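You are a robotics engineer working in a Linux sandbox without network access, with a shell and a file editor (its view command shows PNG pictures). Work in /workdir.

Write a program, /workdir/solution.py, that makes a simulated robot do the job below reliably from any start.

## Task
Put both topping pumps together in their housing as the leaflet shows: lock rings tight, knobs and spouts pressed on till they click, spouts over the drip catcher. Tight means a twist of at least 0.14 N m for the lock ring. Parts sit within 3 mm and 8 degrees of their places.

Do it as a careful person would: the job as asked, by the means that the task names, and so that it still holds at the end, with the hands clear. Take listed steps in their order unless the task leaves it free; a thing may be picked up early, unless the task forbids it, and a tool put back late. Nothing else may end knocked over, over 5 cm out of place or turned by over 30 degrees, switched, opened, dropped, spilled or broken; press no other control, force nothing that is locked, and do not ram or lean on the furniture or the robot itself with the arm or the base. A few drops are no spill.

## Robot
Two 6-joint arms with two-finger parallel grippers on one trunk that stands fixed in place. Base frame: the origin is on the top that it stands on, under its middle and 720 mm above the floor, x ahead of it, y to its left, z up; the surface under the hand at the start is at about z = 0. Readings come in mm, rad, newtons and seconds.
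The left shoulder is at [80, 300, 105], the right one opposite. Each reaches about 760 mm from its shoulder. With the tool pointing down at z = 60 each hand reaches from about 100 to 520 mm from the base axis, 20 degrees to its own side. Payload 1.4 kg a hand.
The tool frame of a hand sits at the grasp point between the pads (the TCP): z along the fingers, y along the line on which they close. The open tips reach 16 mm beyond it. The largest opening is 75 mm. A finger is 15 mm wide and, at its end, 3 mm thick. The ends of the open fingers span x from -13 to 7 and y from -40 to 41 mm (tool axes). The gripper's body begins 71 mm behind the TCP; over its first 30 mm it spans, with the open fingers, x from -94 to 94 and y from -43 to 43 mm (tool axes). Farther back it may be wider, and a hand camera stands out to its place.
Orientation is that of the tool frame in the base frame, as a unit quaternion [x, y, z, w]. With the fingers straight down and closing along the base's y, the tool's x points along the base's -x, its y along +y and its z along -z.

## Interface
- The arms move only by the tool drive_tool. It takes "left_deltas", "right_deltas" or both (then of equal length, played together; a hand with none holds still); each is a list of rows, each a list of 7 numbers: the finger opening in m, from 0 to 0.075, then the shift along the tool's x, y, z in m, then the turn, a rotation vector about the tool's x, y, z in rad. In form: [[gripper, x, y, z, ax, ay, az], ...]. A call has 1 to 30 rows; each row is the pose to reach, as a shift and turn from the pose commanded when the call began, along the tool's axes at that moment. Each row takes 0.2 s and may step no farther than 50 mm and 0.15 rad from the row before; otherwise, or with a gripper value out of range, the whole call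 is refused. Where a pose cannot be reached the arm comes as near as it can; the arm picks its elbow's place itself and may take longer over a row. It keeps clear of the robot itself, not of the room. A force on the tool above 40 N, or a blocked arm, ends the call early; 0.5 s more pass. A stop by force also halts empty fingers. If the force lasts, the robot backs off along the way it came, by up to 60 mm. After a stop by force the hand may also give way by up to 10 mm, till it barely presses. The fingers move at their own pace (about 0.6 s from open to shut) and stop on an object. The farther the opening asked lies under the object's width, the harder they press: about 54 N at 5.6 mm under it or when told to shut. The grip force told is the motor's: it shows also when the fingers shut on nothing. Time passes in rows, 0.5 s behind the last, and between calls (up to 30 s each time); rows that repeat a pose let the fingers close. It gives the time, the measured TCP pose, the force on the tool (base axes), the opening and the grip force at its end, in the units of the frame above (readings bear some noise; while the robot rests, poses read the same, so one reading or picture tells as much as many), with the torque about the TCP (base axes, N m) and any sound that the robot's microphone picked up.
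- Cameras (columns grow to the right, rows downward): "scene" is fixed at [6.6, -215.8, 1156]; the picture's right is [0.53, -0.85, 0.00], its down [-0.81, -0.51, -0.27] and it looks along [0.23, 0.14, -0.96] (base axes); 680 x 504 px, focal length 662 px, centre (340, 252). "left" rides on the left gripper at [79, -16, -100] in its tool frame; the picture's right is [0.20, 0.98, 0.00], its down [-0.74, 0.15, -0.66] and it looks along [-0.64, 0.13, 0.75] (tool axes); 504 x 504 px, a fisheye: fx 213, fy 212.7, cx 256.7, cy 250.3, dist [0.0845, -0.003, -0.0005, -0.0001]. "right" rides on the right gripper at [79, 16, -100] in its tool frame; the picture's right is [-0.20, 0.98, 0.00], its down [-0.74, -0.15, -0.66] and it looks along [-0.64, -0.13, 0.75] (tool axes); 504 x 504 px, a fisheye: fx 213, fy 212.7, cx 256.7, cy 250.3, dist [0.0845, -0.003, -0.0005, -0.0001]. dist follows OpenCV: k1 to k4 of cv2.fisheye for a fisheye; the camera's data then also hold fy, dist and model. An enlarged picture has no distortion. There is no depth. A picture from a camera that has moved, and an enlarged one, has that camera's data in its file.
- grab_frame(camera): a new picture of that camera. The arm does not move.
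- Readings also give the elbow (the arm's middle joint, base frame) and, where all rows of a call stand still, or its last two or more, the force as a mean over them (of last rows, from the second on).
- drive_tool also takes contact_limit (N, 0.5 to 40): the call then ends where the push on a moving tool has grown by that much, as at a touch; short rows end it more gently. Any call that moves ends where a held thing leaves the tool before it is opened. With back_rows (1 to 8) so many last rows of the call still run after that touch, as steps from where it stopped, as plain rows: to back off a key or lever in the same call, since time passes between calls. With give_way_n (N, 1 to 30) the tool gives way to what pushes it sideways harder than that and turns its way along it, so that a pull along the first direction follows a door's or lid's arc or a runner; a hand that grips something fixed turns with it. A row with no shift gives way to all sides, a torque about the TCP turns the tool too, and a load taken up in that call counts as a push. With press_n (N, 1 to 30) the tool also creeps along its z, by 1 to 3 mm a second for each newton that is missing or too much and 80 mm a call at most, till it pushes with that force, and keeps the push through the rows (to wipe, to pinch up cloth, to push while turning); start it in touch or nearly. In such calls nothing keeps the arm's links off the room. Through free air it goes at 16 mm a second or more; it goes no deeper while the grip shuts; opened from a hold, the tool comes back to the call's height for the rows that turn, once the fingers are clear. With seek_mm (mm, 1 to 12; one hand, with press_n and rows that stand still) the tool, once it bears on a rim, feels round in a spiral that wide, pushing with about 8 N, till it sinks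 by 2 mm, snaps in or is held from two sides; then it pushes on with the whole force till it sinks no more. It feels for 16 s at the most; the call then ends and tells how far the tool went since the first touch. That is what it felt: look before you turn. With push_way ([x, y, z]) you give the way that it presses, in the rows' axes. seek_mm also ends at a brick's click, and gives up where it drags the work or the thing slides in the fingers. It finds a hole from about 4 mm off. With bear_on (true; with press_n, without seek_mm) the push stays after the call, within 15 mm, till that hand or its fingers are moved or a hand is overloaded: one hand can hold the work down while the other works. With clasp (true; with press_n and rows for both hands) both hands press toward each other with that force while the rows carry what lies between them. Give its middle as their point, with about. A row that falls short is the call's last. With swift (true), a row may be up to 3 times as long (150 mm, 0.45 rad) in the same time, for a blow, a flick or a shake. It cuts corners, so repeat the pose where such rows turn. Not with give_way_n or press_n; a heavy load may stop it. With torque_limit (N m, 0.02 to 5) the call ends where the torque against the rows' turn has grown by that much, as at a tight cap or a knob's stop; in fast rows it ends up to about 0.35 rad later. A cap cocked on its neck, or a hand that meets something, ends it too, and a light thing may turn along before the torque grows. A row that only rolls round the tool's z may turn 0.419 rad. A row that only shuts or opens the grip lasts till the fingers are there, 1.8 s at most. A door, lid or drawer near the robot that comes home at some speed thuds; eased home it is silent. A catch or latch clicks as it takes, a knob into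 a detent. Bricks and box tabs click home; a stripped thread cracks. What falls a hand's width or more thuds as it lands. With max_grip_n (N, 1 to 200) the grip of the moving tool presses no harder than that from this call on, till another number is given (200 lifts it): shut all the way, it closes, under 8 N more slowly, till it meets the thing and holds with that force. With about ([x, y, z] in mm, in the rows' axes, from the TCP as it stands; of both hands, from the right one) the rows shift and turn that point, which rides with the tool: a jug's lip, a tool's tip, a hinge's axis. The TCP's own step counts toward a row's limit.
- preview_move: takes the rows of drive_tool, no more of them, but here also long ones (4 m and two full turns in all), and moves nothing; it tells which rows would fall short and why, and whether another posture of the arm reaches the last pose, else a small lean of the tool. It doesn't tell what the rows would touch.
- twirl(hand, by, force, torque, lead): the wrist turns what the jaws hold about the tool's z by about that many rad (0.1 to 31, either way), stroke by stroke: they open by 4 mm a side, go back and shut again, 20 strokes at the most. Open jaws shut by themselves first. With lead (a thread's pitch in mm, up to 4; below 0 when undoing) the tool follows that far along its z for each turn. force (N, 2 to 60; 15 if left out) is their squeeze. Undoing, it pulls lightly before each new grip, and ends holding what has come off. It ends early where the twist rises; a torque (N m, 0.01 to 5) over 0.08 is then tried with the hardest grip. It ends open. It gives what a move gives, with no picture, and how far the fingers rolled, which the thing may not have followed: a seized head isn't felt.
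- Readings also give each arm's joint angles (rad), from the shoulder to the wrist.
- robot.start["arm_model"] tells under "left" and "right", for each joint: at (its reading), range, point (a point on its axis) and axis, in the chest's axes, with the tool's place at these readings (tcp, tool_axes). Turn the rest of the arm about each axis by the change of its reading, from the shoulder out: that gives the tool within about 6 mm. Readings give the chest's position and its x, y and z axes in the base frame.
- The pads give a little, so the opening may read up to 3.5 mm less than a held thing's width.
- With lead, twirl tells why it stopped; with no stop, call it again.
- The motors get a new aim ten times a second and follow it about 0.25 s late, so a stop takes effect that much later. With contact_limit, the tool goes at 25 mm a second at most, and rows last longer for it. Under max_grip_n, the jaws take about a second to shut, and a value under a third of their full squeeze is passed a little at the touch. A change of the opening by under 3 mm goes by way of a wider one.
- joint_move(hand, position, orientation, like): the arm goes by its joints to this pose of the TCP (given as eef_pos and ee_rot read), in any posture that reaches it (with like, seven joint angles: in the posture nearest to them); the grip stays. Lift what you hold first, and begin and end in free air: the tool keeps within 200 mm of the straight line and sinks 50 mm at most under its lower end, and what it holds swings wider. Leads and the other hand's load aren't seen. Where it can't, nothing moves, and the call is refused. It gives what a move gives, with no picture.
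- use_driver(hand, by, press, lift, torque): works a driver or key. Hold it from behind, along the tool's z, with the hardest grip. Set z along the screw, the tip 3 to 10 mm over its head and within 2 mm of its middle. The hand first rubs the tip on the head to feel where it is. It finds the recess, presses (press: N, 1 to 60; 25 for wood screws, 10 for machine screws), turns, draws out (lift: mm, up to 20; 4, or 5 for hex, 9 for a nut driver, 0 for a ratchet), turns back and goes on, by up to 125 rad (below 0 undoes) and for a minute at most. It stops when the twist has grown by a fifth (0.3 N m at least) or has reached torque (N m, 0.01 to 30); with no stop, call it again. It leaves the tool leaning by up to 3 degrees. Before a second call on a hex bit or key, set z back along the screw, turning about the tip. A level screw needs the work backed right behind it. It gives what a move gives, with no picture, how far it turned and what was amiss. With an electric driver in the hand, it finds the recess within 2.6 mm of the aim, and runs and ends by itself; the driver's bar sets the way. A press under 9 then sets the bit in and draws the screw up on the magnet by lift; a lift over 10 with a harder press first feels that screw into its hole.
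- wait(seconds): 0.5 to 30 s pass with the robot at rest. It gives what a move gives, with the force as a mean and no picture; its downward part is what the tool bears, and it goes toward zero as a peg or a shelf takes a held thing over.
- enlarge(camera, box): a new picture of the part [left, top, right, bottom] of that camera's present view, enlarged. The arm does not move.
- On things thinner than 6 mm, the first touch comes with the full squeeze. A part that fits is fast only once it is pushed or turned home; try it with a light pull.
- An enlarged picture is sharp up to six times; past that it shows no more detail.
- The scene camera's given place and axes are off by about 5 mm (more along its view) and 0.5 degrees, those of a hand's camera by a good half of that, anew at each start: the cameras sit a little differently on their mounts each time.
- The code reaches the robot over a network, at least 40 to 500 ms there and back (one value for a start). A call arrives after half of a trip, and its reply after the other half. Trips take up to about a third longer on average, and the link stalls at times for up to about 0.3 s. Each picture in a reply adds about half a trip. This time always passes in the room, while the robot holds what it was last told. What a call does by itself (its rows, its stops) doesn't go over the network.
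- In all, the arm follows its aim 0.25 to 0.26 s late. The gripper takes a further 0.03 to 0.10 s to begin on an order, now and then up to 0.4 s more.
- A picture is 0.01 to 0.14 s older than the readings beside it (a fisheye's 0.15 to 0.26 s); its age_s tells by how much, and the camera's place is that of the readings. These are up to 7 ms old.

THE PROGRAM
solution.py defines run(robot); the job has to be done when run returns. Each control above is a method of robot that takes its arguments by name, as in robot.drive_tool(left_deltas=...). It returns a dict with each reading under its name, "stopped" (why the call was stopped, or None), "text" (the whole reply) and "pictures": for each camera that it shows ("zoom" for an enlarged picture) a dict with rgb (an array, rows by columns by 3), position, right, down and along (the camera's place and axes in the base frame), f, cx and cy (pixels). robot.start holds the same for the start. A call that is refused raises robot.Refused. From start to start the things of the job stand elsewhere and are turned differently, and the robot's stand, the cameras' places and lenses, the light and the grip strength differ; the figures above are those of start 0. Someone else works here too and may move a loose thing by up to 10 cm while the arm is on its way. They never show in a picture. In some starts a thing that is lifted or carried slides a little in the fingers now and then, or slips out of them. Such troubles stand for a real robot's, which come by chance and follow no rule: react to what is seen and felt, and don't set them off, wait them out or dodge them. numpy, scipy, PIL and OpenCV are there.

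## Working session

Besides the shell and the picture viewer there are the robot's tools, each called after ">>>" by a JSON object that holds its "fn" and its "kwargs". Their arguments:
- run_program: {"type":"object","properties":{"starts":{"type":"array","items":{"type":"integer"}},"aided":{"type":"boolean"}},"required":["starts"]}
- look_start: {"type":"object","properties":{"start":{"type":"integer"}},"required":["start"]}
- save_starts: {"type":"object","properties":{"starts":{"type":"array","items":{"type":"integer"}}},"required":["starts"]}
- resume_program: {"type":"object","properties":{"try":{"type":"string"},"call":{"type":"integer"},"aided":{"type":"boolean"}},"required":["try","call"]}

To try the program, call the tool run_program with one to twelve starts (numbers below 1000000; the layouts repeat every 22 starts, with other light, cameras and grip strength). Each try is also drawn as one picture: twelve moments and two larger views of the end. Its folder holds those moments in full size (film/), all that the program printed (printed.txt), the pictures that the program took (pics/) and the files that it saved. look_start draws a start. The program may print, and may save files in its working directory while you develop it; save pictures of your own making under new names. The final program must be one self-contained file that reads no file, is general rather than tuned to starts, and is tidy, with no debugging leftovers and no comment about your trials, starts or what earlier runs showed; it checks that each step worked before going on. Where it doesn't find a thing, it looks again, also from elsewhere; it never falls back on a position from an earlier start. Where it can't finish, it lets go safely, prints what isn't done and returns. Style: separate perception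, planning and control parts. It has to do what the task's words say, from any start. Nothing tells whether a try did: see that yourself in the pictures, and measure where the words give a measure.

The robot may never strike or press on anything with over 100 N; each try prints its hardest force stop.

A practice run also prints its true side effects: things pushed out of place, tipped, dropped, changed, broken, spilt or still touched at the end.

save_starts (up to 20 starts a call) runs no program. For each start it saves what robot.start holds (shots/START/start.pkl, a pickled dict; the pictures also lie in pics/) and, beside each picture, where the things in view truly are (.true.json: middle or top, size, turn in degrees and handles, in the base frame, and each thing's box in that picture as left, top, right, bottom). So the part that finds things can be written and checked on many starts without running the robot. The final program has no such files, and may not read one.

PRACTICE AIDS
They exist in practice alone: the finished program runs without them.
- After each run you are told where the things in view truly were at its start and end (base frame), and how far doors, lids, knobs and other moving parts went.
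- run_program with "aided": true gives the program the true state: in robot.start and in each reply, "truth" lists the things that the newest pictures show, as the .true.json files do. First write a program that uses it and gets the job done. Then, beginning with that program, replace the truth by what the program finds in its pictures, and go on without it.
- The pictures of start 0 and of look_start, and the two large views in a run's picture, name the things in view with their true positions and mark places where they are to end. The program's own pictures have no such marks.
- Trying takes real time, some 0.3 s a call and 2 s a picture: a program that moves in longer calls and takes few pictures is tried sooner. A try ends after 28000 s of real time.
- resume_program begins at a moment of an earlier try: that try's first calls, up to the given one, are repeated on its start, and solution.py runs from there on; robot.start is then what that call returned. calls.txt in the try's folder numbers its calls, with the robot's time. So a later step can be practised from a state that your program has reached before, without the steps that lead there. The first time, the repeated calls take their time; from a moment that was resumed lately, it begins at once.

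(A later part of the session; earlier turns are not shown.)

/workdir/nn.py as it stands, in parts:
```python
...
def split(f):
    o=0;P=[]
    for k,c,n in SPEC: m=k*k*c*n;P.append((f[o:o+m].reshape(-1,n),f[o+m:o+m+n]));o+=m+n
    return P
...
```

View /tmp/ends.png

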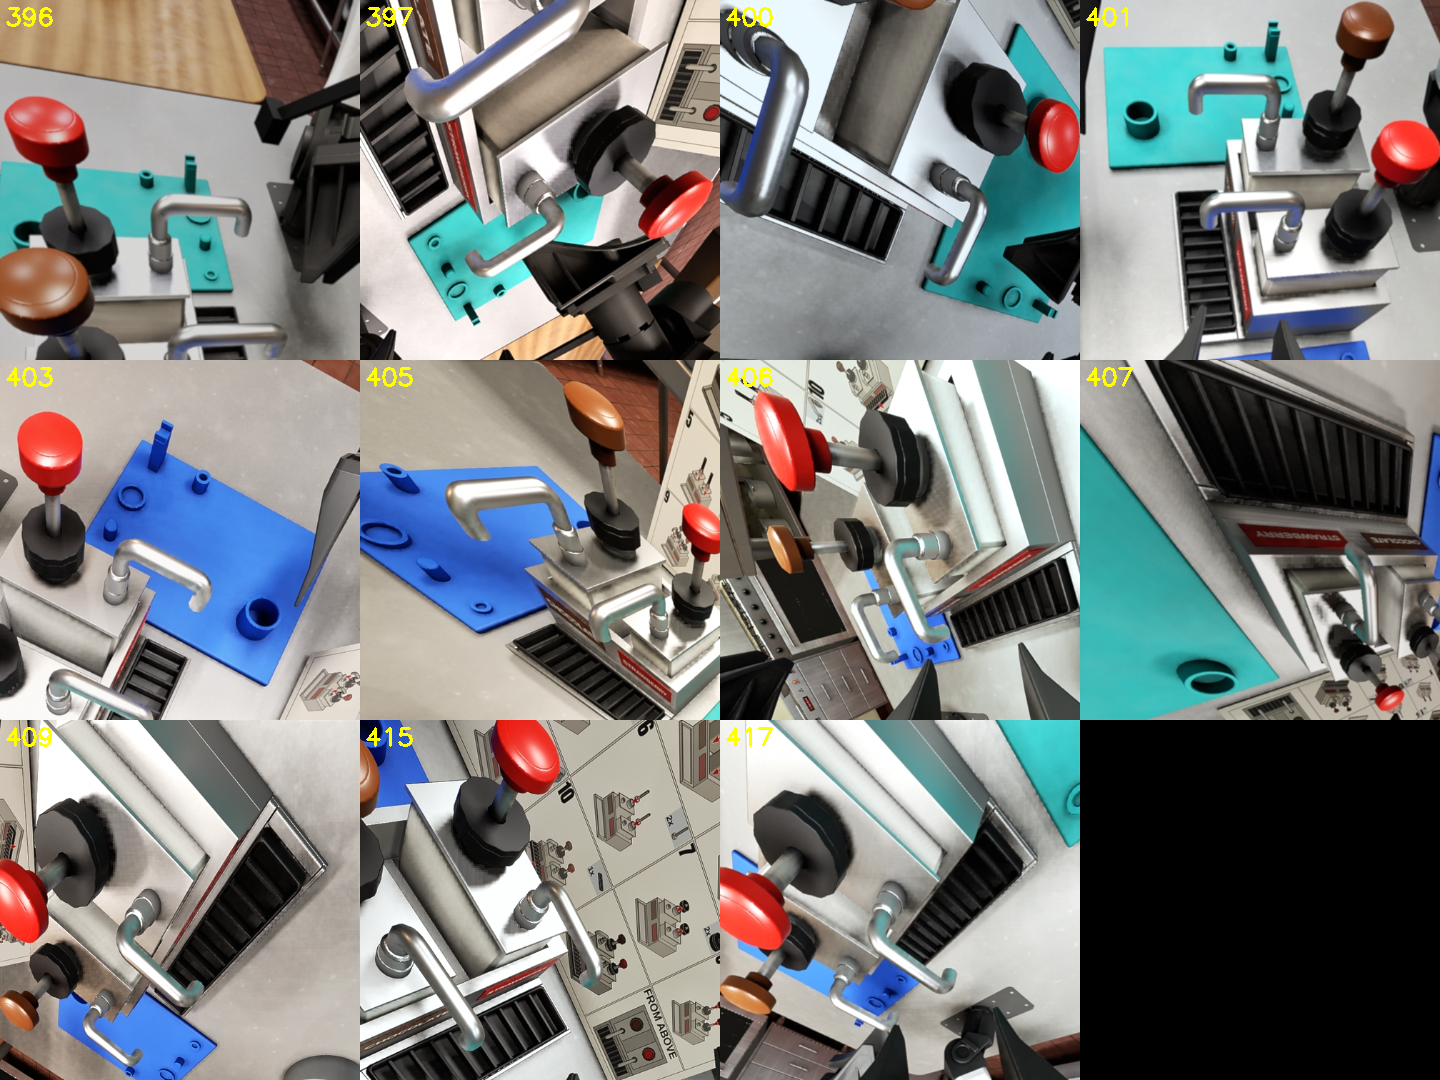

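>>> {"fn": "run_program", "kwargs": {"starts": [430,421,424,426,432,433,434,435,436,438,420,437]}}

```text
start 430: the program ran to its end; ended at 1234 s after 886 calls; force stops 0; side effects: none; picture: runs/043_start430/film.png
truly, at the start (base frame, mm): pump housing middle [179.0, -133.0, 41.0], turned -88.0 degrees; drip catcher middle [269.0, -582.0, 10.0], turned 168.0 degrees; pump jar middle [361.0, 239.0, 57.0], turned -1.0 degrees; pump body middle [383.0, 76.0, 65.0], turned 145.0 degrees; valve ball middle [556.0, 227.0, 8.0], turned -48.0 degrees; return spring middle [163.0, 150.0, 11.0], turned 90.0 degrees; plunger middle [142.0, 215.0, 9.0], turned 85.0 degrees; pump jar middle [523.0, -484.0, 54.0], turned -172.0 degrees; pump body middle [394.0, -328.0, 65.0], turned 83.0 degrees; valve ball middle [408.0, -142.0, 8.0], turned 86.0 degrees; return spring middle [322.0, -149.0, 35.0], turned -175.0 degrees; plunger middle [441.0, -478.0, 50.0], turned -105.0 degrees; lock ring middle [120.0, 112.0, 9.0], turned -120.0 degrees; pump knob middle [324.0, -40.0, 13.0], turned -145.0 degrees; spout middle [431.0, 247.0, 13.0], turned 118.0 degrees; lock ring middle [382.0, -435.0, 17.0], turned -65.0 degrees
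truly, at the end (base frame, mm): pump housing middle [199.0, -126.0, 41.0], turned -94.0 degrees; drip catcher middle [132.0, -122.0, 19.0], turned 87.0 degrees; pump jar middle [229.0, -179.0, 62.0], turned -94.0 degrees; pump body middle [235.0, -76.0, 83.0], turned -93.0 degrees; plunger middle [245.0, -180.0, 146.0], turned 89.0 degrees; pump jar middle [235.0, -76.0, 62.0], turned -93.0 degrees; pump body middle [229.0, -179.0, 83.0], turned -93.0 degrees; plunger middle [251.0, -76.0, 146.0], turned -3.0 degrees; lock ring middle [245.0, -180.0, 137.0], turned 170.0 degrees; pump knob middle [251.0, -76.0, 191.0], turned 166.0 degrees; spout middle [160.0, -176.0, 145.0], turned -93.0 degrees; lock ring middle [251.0, -76.0, 137.0], turned -39.0 degrees; pump knob middle [245.0, -180.0, 191.0], turned -25.0 degrees; spout middle [166.0, -73.0, 145.0], turned -92.0 degrees
spring: the spring doesn't lie as planned
spring: it didn't go in
plunger: the fingers missed the plunger
Both pumps are put together.

start 421: the program ran to its end; ended at 900 s after 641 calls; force stops 0; side effects: none; picture: runs/043_start421/film.png
truly, at the start (base frame, mm): pump housing middle [253.0, -175.0, 41.0], turned -90.0 degrees; drip catcher middle [185.0, -627.0, 10.0], turned -44.0 degrees; pump jar middle [316.0, 143.0, 58.0], turned 94.0 degrees; pump body middle [363.0, 22.0, 65.0], turned -90.0 degrees; valve ball middle [311.0, 241.0, 8.0], turned 100.0 degrees; return spring middle [115.0, -58.0, 35.0], turned 83.0 degrees; plunger middle [396.0, -157.0, 42.0], turned -41.0 degrees; pump jar middle [363.0, -472.0, 58.0], turned -90.0 degrees; pump body middle [363.0, -372.0, 65.0], turned -90.0 degrees; valve ball middle [375.0, -558.0,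 8.0], turned 83.0 degrees; return spring middle [403.0, -619.0, 35.0], turned 121.0 degrees; plunger middle [250.0, -365.0, 50.0], turned -146.0 degrees; lock ring middle [403.0, -62.0, 13.0], turned -19.0 degrees; pump knob middle [213.0, -38.0, 21.0], turned 10.0 degrees; spout middle [161.0, 179.0, 11.0], turned -53.0 degrees; lock ring middle [-13.0, -153.0, 9.0], turned 86.0 degrees
truly, at the end (base frame, mm): pump housing middle [253.0, -175.0, 41.0], turned -90.0 degrees; drip catcher middle [185.0, -175.0, 19.0], turned 90.0 degrees; pump jar middle [287.0, -123.0, 62.0], turned 90.0 degrees; pump body middle [287.0, -123.0, 83.0], turned -90.0 degrees; plunger middle [303.0, -227.0, 146.0], turned -116.0 degrees; pump jar middle [286.0, -228.0, 62.0], turned -90.0 degrees; pump body middle [286.0, -228.0, 83.0], turned -89.0 degrees; plunger middle [303.0, -123.0, 146.0], turned -70.0 degrees; lock ring middle [302.0, -227.0, 137.0], turned 17.0 degrees; pump knob middle [303.0, -123.0, 191.0], turned -49.0 degrees; spout middle [217.0, -229.0, 145.0], turned -89.0 degrees; lock ring middle [303.0, -123.0, 137.0], turned 86.0 degrees; pump knob middle [303.0, -227.0, 191.0], turned -28.0 degrees; spout middle [218.0, -123.0, 145.0], turned -90.0 degrees; teal drying board middle [288.0, -420.0, 23.0], turned -90.0 degrees
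Both pumps are put together.

start 424: the program ran to its end; ended at 915 s after 654 calls; force stops 0; side effects: none; picture: runs/043_start424/film.png
truly, at the start (base frame, mm): pump housing middle [303.0, -225.0, 41.0], turned -90.0 degrees; drip catcher middle [222.0, -738.0, 10.0], turned 30.0 degrees; pump jar middle [413.0, 72.0, 58.0], turned -90.0 degrees; pump body middle [413.0, -28.0, 65.0], turned -90.0 degrees; valve ball middle [304.0, -13.0, 16.0], turned 41.0 degrees; return spring middle [145.0, -102.0, 35.0], turned 8.0 degrees; plunger middle [93.0, -27.0, 42.0], turned 109.0 degrees; pump jar middle [474.0, -551.0, 58.0], turned 59.0 degrees; pump body middle [413.0, -422.0, 65.0], turned -90.0 degrees; valve ball middle [341.0, -557.0, 16.0], turned 106.0 degrees; return spring middle [350.0, -617.0, 35.0], turned 159.0 degrees; plunger middle [145.0, -381.0, 42.0], turned -177.0 degrees; lock ring middle [347.0, 189.0, 9.0], turned 47.0 degrees; pump knob middle [454.0, -178.0, 13.0], turned 31.0 degrees; spout middle [221.0, 59.0, 14.0], turned 55.0 degrees; lock ring middle [259.0, -459.0, 17.0], turned 128.0 degrees
truly, at the end (base frame, mm): pump housing middle [303.0, -225.0, 41.0], turned -90.0 degrees; drip catcher middle [235.0, -226.0, 19.0], turned 90.0 degrees; pump jar middle [337.0, -173.0, 62.0], turned -91.0 degrees; pump body middle [337.0, -172.0, 83.0], turned -91.0 degrees; plunger middle [353.0, -173.0, 146.0], turned 49.0 degrees; pump jar middle [336.0, -277.0, 62.0], turned 90.0 degrees; pump body middle [336.0, -276.0, 83.0], turned -90.0 degrees; plunger middle [353.0, -276.0, 146.0], turned 32.0 degrees; lock ring middle [353.0, -172.0, 137.0], turned 15.0 degrees; pump knob middle [353.0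, -173.0, 191.0], turned -28.0 degrees; spout middle [268.0, -171.0, 145.0], turned -90.0 degrees; lock ring middle [352.0, -276.0, 137.0], turned 142.0 degrees; pump knob middle [353.0, -276.0, 191.0], turned -120.0 degrees; spout middle [267.0, -276.0, 145.0], turned -90.0 degrees; teal drying board middle [338.0, -470.0, 23.0], turned -90.0 degrees
Both pumps are put together.

start 426: the program ran to its end; ended at 958 s after 683 calls; force stops 0; side effects: none; picture: runs/043_start426/film.png
truly, at the start (base frame, mm): pump housing middle [319.0, -223.0, 41.0], turned -10.0 degrees; drip catcher middle [322.0, -735.0, 10.0], turned 30.0 degrees; pump jar middle [497.0, 101.0, 56.0], turned 7.0 degrees; pump body middle [381.0, -22.0, 65.0], turned 11.0 degrees; valve ball middle [145.0, 135.0, 8.0], turned -82.0 degrees; return spring middle [264.0, 184.0, 35.0], turned 158.0 degrees; plunger middle [514.0, -73.0, 36.0], turned -82.0 degrees; pump jar middle [496.0, -542.0, 56.0], turned 71.0 degrees; pump body middle [413.0, -422.0, 65.0], turned -90.0 degrees; valve ball middle [6.0, -463.0, 8.0], turned 107.0 degrees; return spring middle [105.0, -88.0, 35.0], turned 153.0 degrees; plunger middle [69.0, -638.0, 42.0], turned 26.0 degrees; lock ring middle [330.0, 182.0, 9.0], turned -159.0 degrees; pump knob middle [298.0, -42.0, 21.0], turned 171.0 degrees; spout middle [255.0, 91.0, 16.0], turned 169.0 degrees; lock ring middle [180.0, -486.0, 14.0], turned 67.0 degrees
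truly, at the end (base frame, mm): pump housing middle [320.0, -224.0, 41.0], turned -10.0 degrees; drip catcher middle [308.0, -290.0, 19.0], turned 170.0 degrees; pump jar middle [274.0, -182.0, 62.0], turned -10.0 degrees; pump body middle [377.0, -200.0, 83.0], turned -8.0 degrees; plunger middle [277.0, -166.0, 146.0], turned -131.0 degrees; pump jar middle [377.0, -200.0, 62.0], turned 171.0 degrees; pump body middle [274.0, -182.0, 83.0], turned -10.0 degrees; plunger middle [379.0, -183.0, 146.0], turned 154.0 degrees; lock ring middle [379.0, -184.0, 137.0], turned 152.0 degrees; pump knob middle [277.0, -166.0, 191.0], turned -138.0 degrees; spout middle [263.0, -250.0, 145.0], turned -10.0 degrees; lock ring middle [277.0, -166.0, 137.0], turned -97.0 degrees; pump knob middle [379.0, -183.0, 191.0], turned 91.0 degrees; spout middle [366.0, -268.0, 145.0], turned -9.0 degrees; teal drying board middle [338.0, -470.0, 23.0], turned -90.0 degrees
Both pumps are put together.

start 432: the program ran to its end; ended at 987 s after 666 calls; force stops 0; side effects: none; picture: runs/043_start432/film.png
truly, at the start (base frame, mm): pump housing middle [298.0, 70.0, 41.0], turned 171.0 degrees; drip catcher middle [172.0, -400.0, 10.0], turned -179.0 degrees; pump jar middle [233.0, 494.0, 50.0], turned 64.0 degrees; pump body middle [413.0, 272.0, 65.0], turned -90.0 degrees; valve ball middle [149.0, 210.0, 8.0], turned 42.0 degrees; return spring middle [447.0, 46.0, 35.0], turned -122.0 degrees; plunger middle [295.0, 304.0, 50.0], turned 5.0 degrees; pump jar middle [531.0, -242.0, 50.0], turned 151.0 degrees; pump body middle [413.0, -122.0, 65.0], turned -90.0 degrees; valve ball middle [450.0, 148.0, 8.0], turned 81.0 degrees; return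 spring middle [145.0, 71.0, 35.0], turned 24.0 degrees; plunger middle [455.0, -3.0, 42.0], turned -147.0 degrees; lock ring middle [489.0, 376.0, 14.0], turned 69.0 degrees; pump knob middle [126.0, 424.0, 13.0], turned -135.0 degrees; spout middle [246.0, 336.0, 16.0], turned 165.0 degrees; lock ring middle [296.0, -102.0, 17.0], turned 90.0 degrees
truly, at the end (base frame, mm): pump housing middle [298.0, 70.0, 41.0], turned 171.0 degrees; drip catcher middle [308.0, 136.0, 19.0], turned -9.0 degrees; pump jar middle [242.0, 45.0, 62.0], turned -10.0 degrees; pump body middle [241.0, 45.0, 83.0], turned 170.0 degrees; plunger middle [239.0, 30.0, 146.0], turned -35.0 degrees; pump jar middle [344.0, 30.0, 62.0], turned 171.0 degrees; pump body middle [344.0, 30.0, 83.0], turned 170.0 degrees; plunger middle [341.0, 14.0, 146.0], turned -144.0 degrees; lock ring middle [341.0, 14.0, 137.0], turned 34.0 degrees; pump knob middle [341.0, 14.0, 191.0], turned -175.0 degrees; spout middle [355.0, 98.0, 145.0], turned 170.0 degrees; lock ring middle [238.0, 30.0, 137.0], turned 155.0 degrees; pump knob middle [239.0, 30.0, 191.0], turned 167.0 degrees; spout middle [253.0, 113.0, 145.0], turned 170.0 degrees
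Both pumps are put together.

start 433: the program ran to its end; ended at 1000 s after 693 calls; force stops 0; side effects: none; picture: runs/043_start433/film.png
truly, at the start (base frame, mm): pump housing middle [382.0, 55.0, 41.0], turned -89.0 degrees; drip catcher middle [281.0, -330.0, 10.0], turned -6.0 degrees; pump jar middle [372.0, 464.0, 56.0], turned 25.0 degrees; pump body middle [254.0, 281.0, 65.0], turned -87.0 degrees; valve ball middle [238.0, 219.0, 16.0], turned 141.0 degrees; return spring middle [270.0, 433.0, 43.0], turned -35.0 degrees; plunger middle [229.0, 110.0, 42.0], turned 175.0 degrees; pump jar middle [451.0, -229.0, 58.0], turned -156.0 degrees; pump body middle [413.0, -122.0, 65.0], turned -90.0 degrees; return spring middle [65.0, -132.0, 35.0], turned 68.0 degrees; plunger middle [124.0, -40.0, 42.0], turned -132.0 degrees; lock ring middle [577.0, 410.0, 9.0], turned 105.0 degrees; pump knob middle [452.0, 192.0, 13.0], turned -172.0 degrees; spout middle [165.0, 467.0, 9.0], turned 115.0 degrees; lock ring middle [273.0, -204.0, 17.0], turned -79.0 degrees; pump knob middle [443.0, -387.0, 13.0], turned -52.0 degrees
truly, at the end (base frame, mm): pump housing middle [382.0, 55.0, 41.0], turned -89.0 degrees; drip catcher middle [313.0, 55.0, 19.0], turned -89.0 degrees; pump jar middle [415.0, 106.0, 62.0], turned -90.0 degrees; pump body middle [415.0, 106.0, 83.0], turned -90.0 degrees; plunger middle [430.0, 106.0, 146.0], turned -171.0 degrees; pump jar middle [416.0, 4.0, 62.0], turned -89.0 degrees; pump body middle [417.0, 4.0, 83.0], turned -90.0 degrees; plunger middle [433.0, 4.0, 146.0], turned -167.0 degrees; lock ring middle [431.0, 106.0, 137.0], turned 61.0 degrees; pump knob middle [430.0, 106.0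, 191.0], turned -97.0 degrees; spout middle [348.0, 4.0, 145.0], turned -90.0 degrees; lock ring middle [433.0, 4.0, 137.0], turned 10.0 degrees; pump knob middle [433.0, 4.0, 191.0], turned -24.0 degrees; spout middle [346.0, 107.0, 145.0], turned -91.0 degrees
Both pumps are put together.

start 434: the program ran to its end; ended at 1110 s after 705 calls; force stops 0; side effects: none; picture: runs/043_start434/film.png
truly, at the start (base frame, mm): pump housing middle [303.0, -225.0, 41.0], turned -90.0 degrees; drip catcher middle [400.0, -673.0, 10.0], turned 156.0 degrees; pump jar middle [497.0, 124.0, 56.0], turned 144.0 degrees; pump body middle [513.0, -2.0, 36.0], turned 180.0 degrees; valve ball middle [445.0, -261.0, 8.0], turned 95.0 degrees; return spring middle [145.0, 59.0, 35.0], turned 100.0 degrees; plunger middle [198.0, 175.0, 42.0], turned -22.0 degrees; pump jar middle [517.0, -508.0, 54.0], turned 25.0 degrees; pump body middle [393.0, -410.0, 65.0], turned 34.0 degrees; valve ball middle [333.0, -558.0, 16.0], turned -180.0 degrees; return spring middle [52.0, -488.0, 35.0], turned 132.0 degrees; plunger middle [242.0, -629.0, 42.0], turned -138.0 degrees; lock ring middle [314.0, 191.0, 9.0], turned -150.0 degrees; pump knob middle [109.0, -4.0, 13.0], turned -10.0 degrees; spout middle [330.0, 78.0, 16.0], turned 104.0 degrees; lock ring middle [124.0, -529.0, 9.0], turned 166.0 degrees
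truly, at the end (base frame, mm): pump housing middle [303.0, -225.0, 41.0], turned -90.0 degrees; drip catcher middle [236.0, -226.0, 19.0], turned 90.0 degrees; pump jar middle [336.0, -173.0, 62.0], turned 91.0 degrees; pump body middle [337.0, -173.0, 83.0], turned -88.0 degrees; plunger middle [353.0, -172.0, 146.0], turned -68.0 degrees; pump jar middle [337.0, -277.0, 62.0], turned 91.0 degrees; pump body middle [337.0, -277.0, 83.0], turned -88.0 degrees; plunger middle [353.0, -277.0, 146.0], turned -62.0 degrees; lock ring middle [352.0, -173.0, 137.0], turned -177.0 degrees; pump knob middle [353.0, -172.0, 191.0], turned -71.0 degrees; spout middle [268.0, -175.0, 145.0], turned -88.0 degrees; lock ring middle [353.0, -277.0, 137.0], turned -100.0 degrees; pump knob middle [353.0, -277.0, 191.0], turned 6.0 degrees; spout middle [268.0, -279.0, 145.0], turned -88.0 degrees; teal drying board middle [338.0, -470.0, 23.0], turned -90.0 degrees
catcher: the fingers didn't get round the catcher
Both pumps are put together.

start 435: the program ran to its end; ended at 1094 s after 758 calls; force stops 0; side effects: none; picture: runs/043_start435/film.png
truly, at the start (base frame, mm): pump housing middle [389.0, -39.0, 41.0], turned 87.0 degrees; drip catcher middle [359.0, -503.0, 10.0], turned 91.0 degrees; pump jar middle [471.0, 353.0, 56.0], turned -24.0 degrees; pump body middle [427.0, 173.0, 65.0], turned -91.0 degrees; valve ball middle [314.0, 288.0, 16.0], turned -179.0 degrees; return spring middle [-12.0, 242.0, 35.0], turned -148.0 degrees; plunger middle [343.0, 383.0, 42.0], turned 75.0 degrees; pump jar middle [412.0, -323.0, 58.0], turned -92.0 degrees; pump body middle [413.0, -222.0, 65.0], turned -90.0 degrees; return spring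 middle [61.0, -171.0, 35.0], turned -167.0 degrees; plunger middle [89.0, -83.0, 42.0], turned 169.0 degrees; lock ring middle [236.0, 0.0, 9.0], turned 44.0 degrees; pump knob middle [373.0, 318.0, 21.0], turned 160.0 degrees; spout middle [217.0, 357.0, 13.0], turned -151.0 degrees; lock ring middle [296.0, -202.0, 17.0], turned 90.0 degrees; pump knob middle [222.0, -556.0, 13.0], turned -154.0 degrees
truly, at the end (base frame, mm): pump housing middle [389.0, -39.0, 41.0], turned 87.0 degrees; drip catcher middle [456.0, -41.0, 19.0], turned 88.0 degrees; pump jar middle [358.0, 15.0, 62.0], turned -93.0 degrees; pump body middle [358.0, 16.0, 83.0], turned 87.0 degrees; plunger middle [342.0, 17.0, 146.0], turned 130.0 degrees; pump jar middle [353.0, -89.0, 62.0], turned -92.0 degrees; pump body middle [353.0, -89.0, 83.0], turned 89.0 degrees; plunger middle [338.0, -89.0, 146.0], turned 139.0 degrees; lock ring middle [342.0, 17.0, 137.0], turned 35.0 degrees; pump knob middle [338.0, -89.0, 191.0], turned -127.0 degrees; spout middle [427.0, 13.0, 145.0], turned 87.0 degrees; lock ring middle [337.0, -89.0, 137.0], turned 129.0 degrees; pump knob middle [342.0, 17.0, 191.0], turned 38.0 degrees; spout middle [422.0, -90.0, 145.0], turned 89.0 degrees
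plunger: the plunger slid in the fingers
spout: the spout doesn't lie as planned
Both pumps are put together.

start 436: the program ran to its end; ended at 1139 s after 755 calls; force stops 0; side effects: none; picture: runs/043_start436/film.png
truly, at the start (base frame, mm): pump housing middle [302.0, -232.0, 41.0], turned -90.0 degrees; drip catcher middle [386.0, -720.0, 10.0], turned 47.0 degrees; pump jar middle [465.0, 152.0, 56.0], turned -111.0 degrees; pump body middle [453.0, -10.0, 65.0], turned 16.0 degrees; valve ball middle [129.0, 75.0, 8.0], turned -145.0 degrees; return spring middle [456.0, -177.0, 35.0], turned 124.0 degrees; plunger middle [333.0, 114.0, 50.0], turned 8.0 degrees; pump jar middle [507.0, -527.0, 55.0], turned -146.0 degrees; pump body middle [69.0, -595.0, 26.0], turned -2.0 degrees; valve ball middle [393.0, -450.0, 16.0], turned 50.0 degrees; return spring middle [-8.0, -519.0, 11.0], turned 128.0 degrees; plunger middle [156.0, -386.0, 42.0], turned 70.0 degrees; lock ring middle [367.0, 25.0, 17.0], turned -175.0 degrees; pump knob middle [438.0, -123.0, 13.0], turned -159.0 degrees; spout middle [273.0, 66.0, 16.0], turned 53.0 degrees; lock ring middle [455.0, -234.0, 9.0], turned 85.0 degrees
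truly, at the end (base frame, mm): pump housing middle [302.0, -232.0, 41.0], turned -90.0 degrees; drip catcher middle [235.0, -233.0, 19.0], turned 90.0 degrees; pump jar middle [335.0, -179.0, 62.0], turned 91.0 degrees; pump body middle [336.0, -282.0, 83.0], turned -89.0 degrees; plunger middle [351.0, -179.0, 146.0], turned -19.0 degrees; pump jar middle [336.0, -282.0, 62.0], turned -90.0 degrees; pump body middle [335.0, -179.0, 83.0], turned -89.0 degrees; plunger middle [352.0, -282.0, 146.0], turned 160.0 degrees; lock ring middle [352.0, -282.0, 137.0], turned -160.0 degrees; pump knob middle [351.0, -179.0, 191.0], turned -142.0 degrees; spout middle [266.0, -181.0, 145.0], turned -88.0 degrees; lock ring middle [351.0, -179.0, 137.0], turned 162.0 degrees; pump knob middle [352.0, -282.0, 191.0], turned -170.0 degrees; spout middle [267.0, -283.0, 145.0], turned -88.0 degrees; teal drying board middle [338.0, -470.0, 23.0], turned -90.0 degrees
Both pumps are put together.

start 438: the program ran to its end; ended at 1421 s after 940 calls; force stops 0; side effects: none; picture: runs/043_start438/film.png
truly, at the start (base frame, mm): pump housing middle [303.0, 25.0, 41.0], turned -90.0 degrees; drip catcher middle [247.0, -415.0, 10.0], turned 20.0 degrees; pump jar middle [435.0, 413.0, 55.0], turned -57.0 degrees; pump body middle [413.0, 222.0, 65.0], turned -90.0 degrees; valve ball middle [138.0, 113.0, 8.0], turned -94.0 degrees; return spring middle [209.0, 421.0, 35.0], turned 92.0 degrees; plunger middle [362.0, 315.0, 50.0], turned -1.0 degrees; pump jar middle [495.0, -339.0, 56.0], turned -117.0 degrees; pump body middle [424.0, -131.0, 65.0], turned 104.0 degrees; valve ball middle [569.0, -244.0, 8.0], turned 73.0 degrees;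 return spring middle [467.0, 13.0, 35.0], turned 123.0 degrees; plunger middle [23.0, -144.0, 42.0], turned 29.0 degrees; lock ring middle [311.0, 489.0, 9.0], turned 19.0 degrees; pump knob middle [253.0, 289.0, 21.0], turned 21.0 degrees; spout middle [298.0, 161.0, 14.0], turned -98.0 degrees; lock ring middle [195.0, -119.0, 14.0], turned -158.0 degrees
truly, at the end (base frame, mm): pump housing middle [303.0, 24.0, 41.0], turned -90.0 degrees; drip catcher middle [235.0, 25.0, 19.0], turned -90.0 degrees; pump jar middle [335.0, 76.0, 62.0], turned -90.0 degrees; pump body middle [335.0, 76.0, 83.0], turned -89.0 degrees; plunger middle [351.0, 76.0, 146.0], turned -15.0 degrees; pump jar middle [335.0, -28.0, 62.0], turned -90.0 degrees; pump body middle [335.0, -28.0, 83.0], turned -90.0 degrees; plunger middle [351.0, -29.0, 146.0], turned 95.0 degrees; lock ring middle [351.0, 76.0, 137.0], turned -44.0 degrees; pump knob middle [351.0, 76.0, 191.0], turned 23.0 degrees; spout middle [266.0, 75.0, 145.0], turned -90.0 degrees; lock ring middle [351.0, -28.0, 137.0], turned 98.0 degrees; pump knob middle [351.0, -29.0, 191.0], turned 19.0 degrees; spout middle [266.0, -29.0, 145.0], turned -88.0 degrees
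plunger: it didn't go in
plunger: the plunger slid in the fingers
plunger: the place is out of reach
ring: the ring doesn't lie as planned
spout: the fingers didn't get round the spout
Both pumps are put together.

start 420: the program ran to its end; ended at 1276 s after 669 calls; force stops 0; side effects: none; picture: runs/043_start420/film.png
truly, at the start (base frame, mm): pump housing middle [303.0, 175.0, 41.0], turned -90.0 degrees; drip catcher middle [385.0, -253.0, 10.0], turned -179.0 degrees; pump jar middle [380.0, 571.0, 55.0], turned -3.0 degrees; pump body middle [413.0, 372.0, 65.0], turned -90.0 degrees; valve ball middle [105.0, 484.0, 8.0], turned 148.0 degrees; return spring middle [503.0, 573.0, 35.0], turned 109.0 degrees; plunger middle [134.0, 363.0, 42.0], turned -7.0 degrees; pump jar middle [406.0, -132.0, 58.0], turned 0.0 degrees; pump body middle [413.0, -22.0, 65.0], turned -90.0 degrees; valve ball middle [245.0, -173.0, 16.0], turned -172.0 degrees; return spring middle [471.0, 79.0, 11.0], turned 176.0 degrees; plunger middle [147.0, 306.0, 42.0], turned 43.0 degrees; lock ring middle [294.0, 321.0, 17.0], turned 65.0 degrees; pump knob middle [116.0, 588.0, 13.0], turned 111.0 degrees; spout middle [311.0, 545.0, 8.0], turned -116.0 degrees; pump knob middle [211.0, -6.0, 21.0], turned -150.0 degrees
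truly, at the end (base frame, mm): pump housing middle [303.0, 175.0, 41.0], turned -90.0 degrees; drip catcher middle [236.0, 175.0, 19.0], turned 90.0 degrees; pump jar middle [337.0, 227.0, 62.0], turned -89.0 degrees; pump body middle [337.0, 227.0, 83.0], turned -89.0 degrees; plunger middle [351.0, 123.0, 146.0], turned 113.0 degrees; pump jar middle [335.0, 123.0, 62.0], turned -89.0 degrees; pump body middle [335.0, 123.0, 83.0], turned -88.0 degrees; plunger middle [352.0, 228.0, 146.0], turned -149.0 degrees; lock ring middle [351.0, 123.0, 137.0], turned -177.0 degrees; pump knob middle [352.0, 228.0, 191.0], turned 82.0 degrees; spout middle [268.0, 226.0, 145.0], turned -89.0 degrees; lock ring middle [353.0, 228.0, 137.0], turned -82.0 degrees; pump knob middle [351.0, 123.0, 191.0], turned -91.0 degrees; spout middle [266.0, 121.0, 145.0], turned -88.0 degrees
spring: the spring doesn't lie as planned
catcher: the place is out of reach
catcher: the place is out of reach
catcher: the place is out of reach
Both pumps are put together.

start 437: the program ran to its end; ended at 1401 s after 872 calls; force stops 0; side effects: none; picture: runs/043_start437/film.png
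truly, at the start (base frame, mm): pump housing middle [388.0, -228.0, 41.0], turned 7.0 degrees; drip catcher middle [306.0, -726.0, 10.0], turned -153.0 degrees; pump jar middle [413.0, 72.0, 58.0], turned -90.0 degrees; pump body middle [384.0, 191.0, 57.0], turned 92.0 degrees; return spring middle [133.0, 149.0, 35.0], turned 20.0 degrees; plunger middle [209.0, -137.0, 42.0], turned -60.0 degrees; pump jar middle [386.0, -577.0, 58.0], turned -144.0 degrees; pump body middle [413.0, -422.0, 65.0], turned -90.0 degrees; return spring middle [196.0, -230.0, 35.0], turned 60.0 degrees; plunger middle [601.0, -553.0, 42.0], turned 94.0 degrees; lock ring middle [250.0, 197.0, 9.0], turned -124.0 degrees; pump knob middle [136.0, 29.0, 13.0], turned 2.0 degrees; spout middle [449.0, -36.0, 18.0], turned -110.0 degrees; lock ring middle [33.0, -461.0, 9.0], turned -147.0 degrees; spout middle [197.0, -310.0, 8.0], turned -84.0 degrees; teal drying board middle [338.0, -470.0, 23.0], turned -90.0 degrees
truly, at the end (base frame, mm): pump housing middle [388.0, -228.0, 41.0], turned 7.0 degrees; drip catcher middle [397.0, -295.0, 19.0], turned 7.0 degrees; pump jar middle [333.0, -201.0, 62.0], turned -173.0 degrees; pump body middle [437.0, -189.0, 83.0], turned 7.0 degrees; plunger middle [332.0, -185.0, 146.0], turned -69.0 degrees; pump jar middle [436.0, -189.0, 62.0], turned -173.0 degrees; pump body middle [334.0, -201.0, 83.0], turned 7.0 degrees; plunger middle [435.0, -173.0, 146.0], turned 159.0 degrees; lock ring middle [332.0, -185.0, 137.0], turned -163.0 degrees; pump knob middle [332.0, -185.0, 191.0], turned 62.0 degrees; spout middle [342.0, -269.0, 145.0], turned 7.0 degrees; lock ring middle [435.0, -173.0, 137.0], turned 27.0 degrees; pump knob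 middle [435.0, -173.0, 191.0], turned 148.0 degrees; spout middle [445.0, -257.0, 145.0], turned 7.0 degrees
jar: the jar doesn't lie as planned
ring: the arm fell short
spout: the spout wasn't seen where it had been
spout: the arm fell short
spout: the arm fell short
Both pumps are put together.
```

```bash
cd /workdir; cmp solution.py final_c.py && echo same; grep -n "^import\|^from" solution.py; echo "--- file access / leftovers:"; awk 'length<200' solution.py | grep -n -i " " | grep -i "[^._a-z]open(\|np\.load\|pickle\|imread\|imwrite\|\"truth\"\|debug\|todo\|trial\|earlier run\|print(" | cut -c1-150; sed -n 1,16p solution.py | cut -c1-160; python3 - <<'EOF'
import glob,cv2,numpy as np
ims=[]
for d in sorted(glob.glob('runs/043_start*')):
    zs=sorted(glob.glob(d+'/pics/*zoom*.png'),key=lambda p:int(p.split('/')[-1].split('_')[0]))
    im=cv2.resize(cv2.imread(zs[-1]),(360,360));cv2.putText(im,d[-3:],(5,25),0,0.8,(0,255,255),2);ims.append(im)
cv2.imwrite('/tmp/ends2.png',np.vstack([np.hstack(ims[i:i+4]) for i in range(0,len(ims),4)]))
EOF
cat runs/04[23]_start*/printed.txt | sed 's/^[a-z ]*: //; s/stopped in row [0-9]* ([a-z ]*)//' | sort | uniq -c | sort -rn
```

```text
same
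12:import base64
13:import heapq
14:import lzma
15:from contextlib import suppress
16:from dataclasses import dataclass, field, replace
17:from functools import cache
18:from itertools import product
20:import cv2
21:import numpy as np
22:from scipy.linalg import block_diag
23:from scipy.spatial.transform import Rotation
--- file access / leftovers:
983:    shape, (turns, odds) = SHAPES[kind], trial_turns(kind)
986:    seeds, trials = sightings[sightings["ray"][:, Z] < -0.1], []
1004:                trials.append((votes.max(), shift(*origins[votes.argmax()]) @ turns[votes.argmax()]))
1006:    for votes, pose in sorted(trials, key=lambda trial: -trial[0]):
1015:def trial_turns(kind):
1846:    def open(self, hand, opening):
2319:                print(f"{kind}: {setback}")
2636:            print(f"Stopped: {setback}.")
2639:    print("Not done: " + ", ".join(undone) if undone else "Both pumps are put together.")
"""Puts two topping pumps together in their housing.

The file has five parts:
  MODELS      rigid motions, the arms' kinematics and the shapes of the things
  PERCEPTION  a small network finds marks (corners, tips, mouths) in each picture; one adjustment over
              all pictures places the things and calibrates the cameras and the arms
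  PLANNING    grasps, set-downs for a new grip, and paths that keep clear of everything
  CONTROL     the calls to the robot
  TASK        the leaflet's steps, each one checked before the next
The network's weights stand at the end. Lengths are in mm and angles in rad.
"""
import base64
import heapq
import lzma
from contextlib import suppress
from dataclasses import dataclass, field, replace
     23 Both pumps are put together.
      6 the arm fell short
      5 the place is out of reach
      3 the jar doesn't lie as planned
      2 the spring doesn't lie as planned
      2 the plunger slid in the fingers
      2 the fingers missed the plunger
      2 the fingers didn't get round the spout
      2 it didn't go in
      1 the spring slid in the fingers
      1 the spout wasn't seen where it had been
      1 the spout slid in the fingers
      1 the spout doesn't lie as planned
      1 the ring doesn't lie as planned
      1 the plunger doesn't lie as planned
      1 the fingers didn't get round the catcher
      1 the catcher slid in the fingers
      1 something is in the way
      1 it didn't click
      1 : the held thing left the tool; the commanded pose is now the measured one
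```

View /tmp/ends2.png

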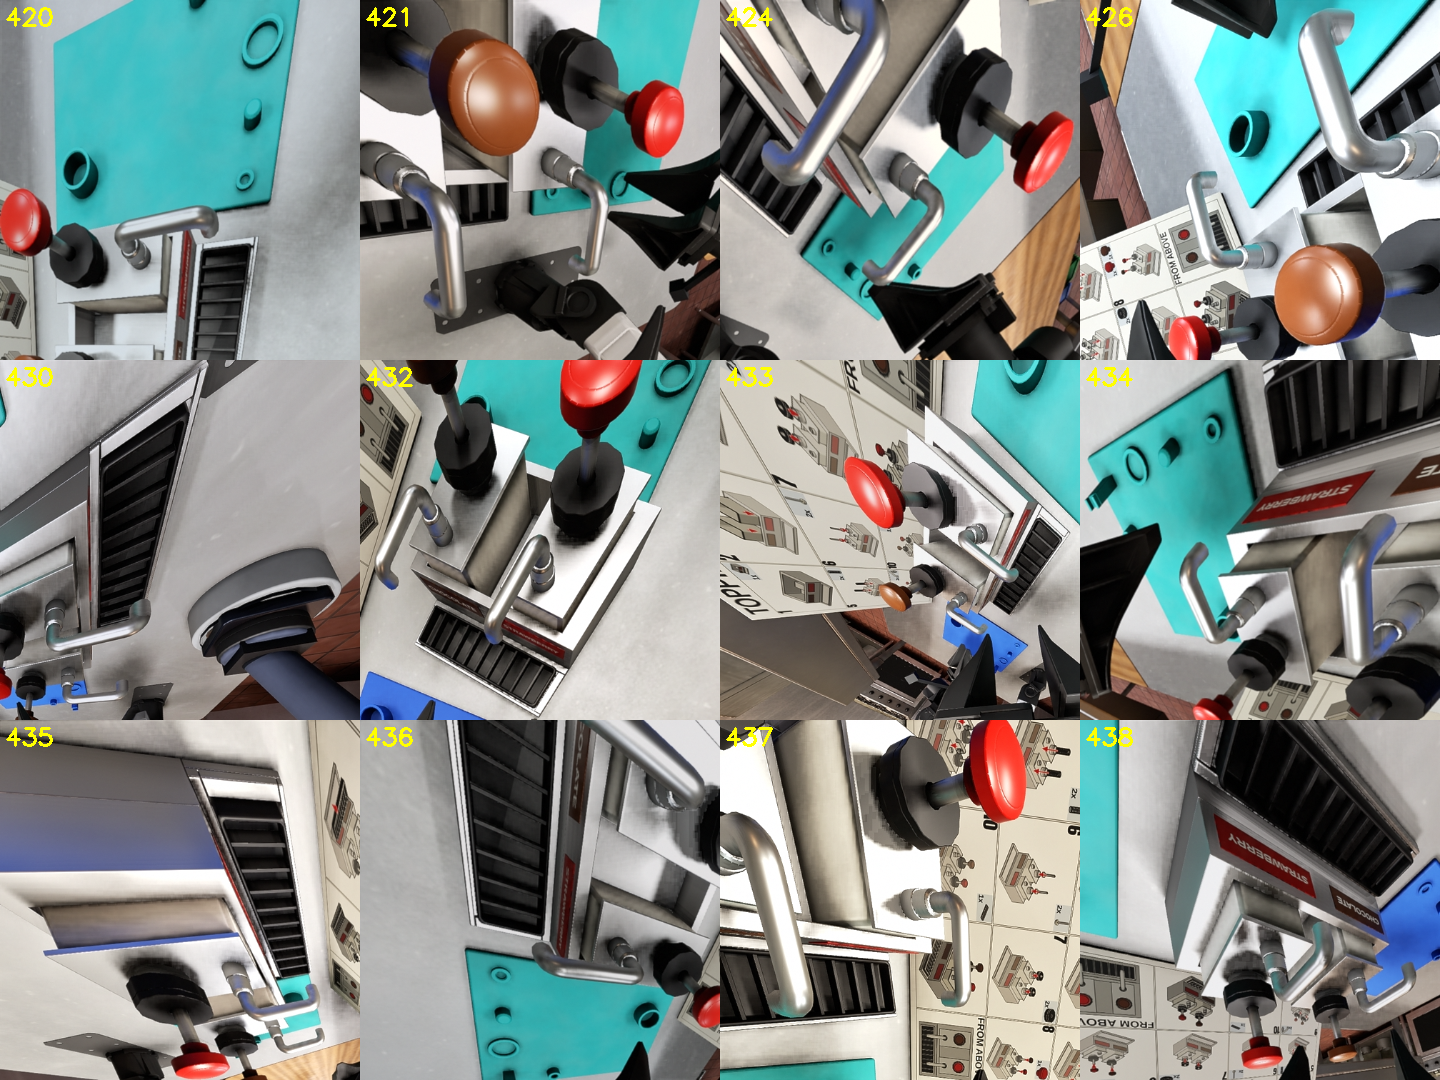

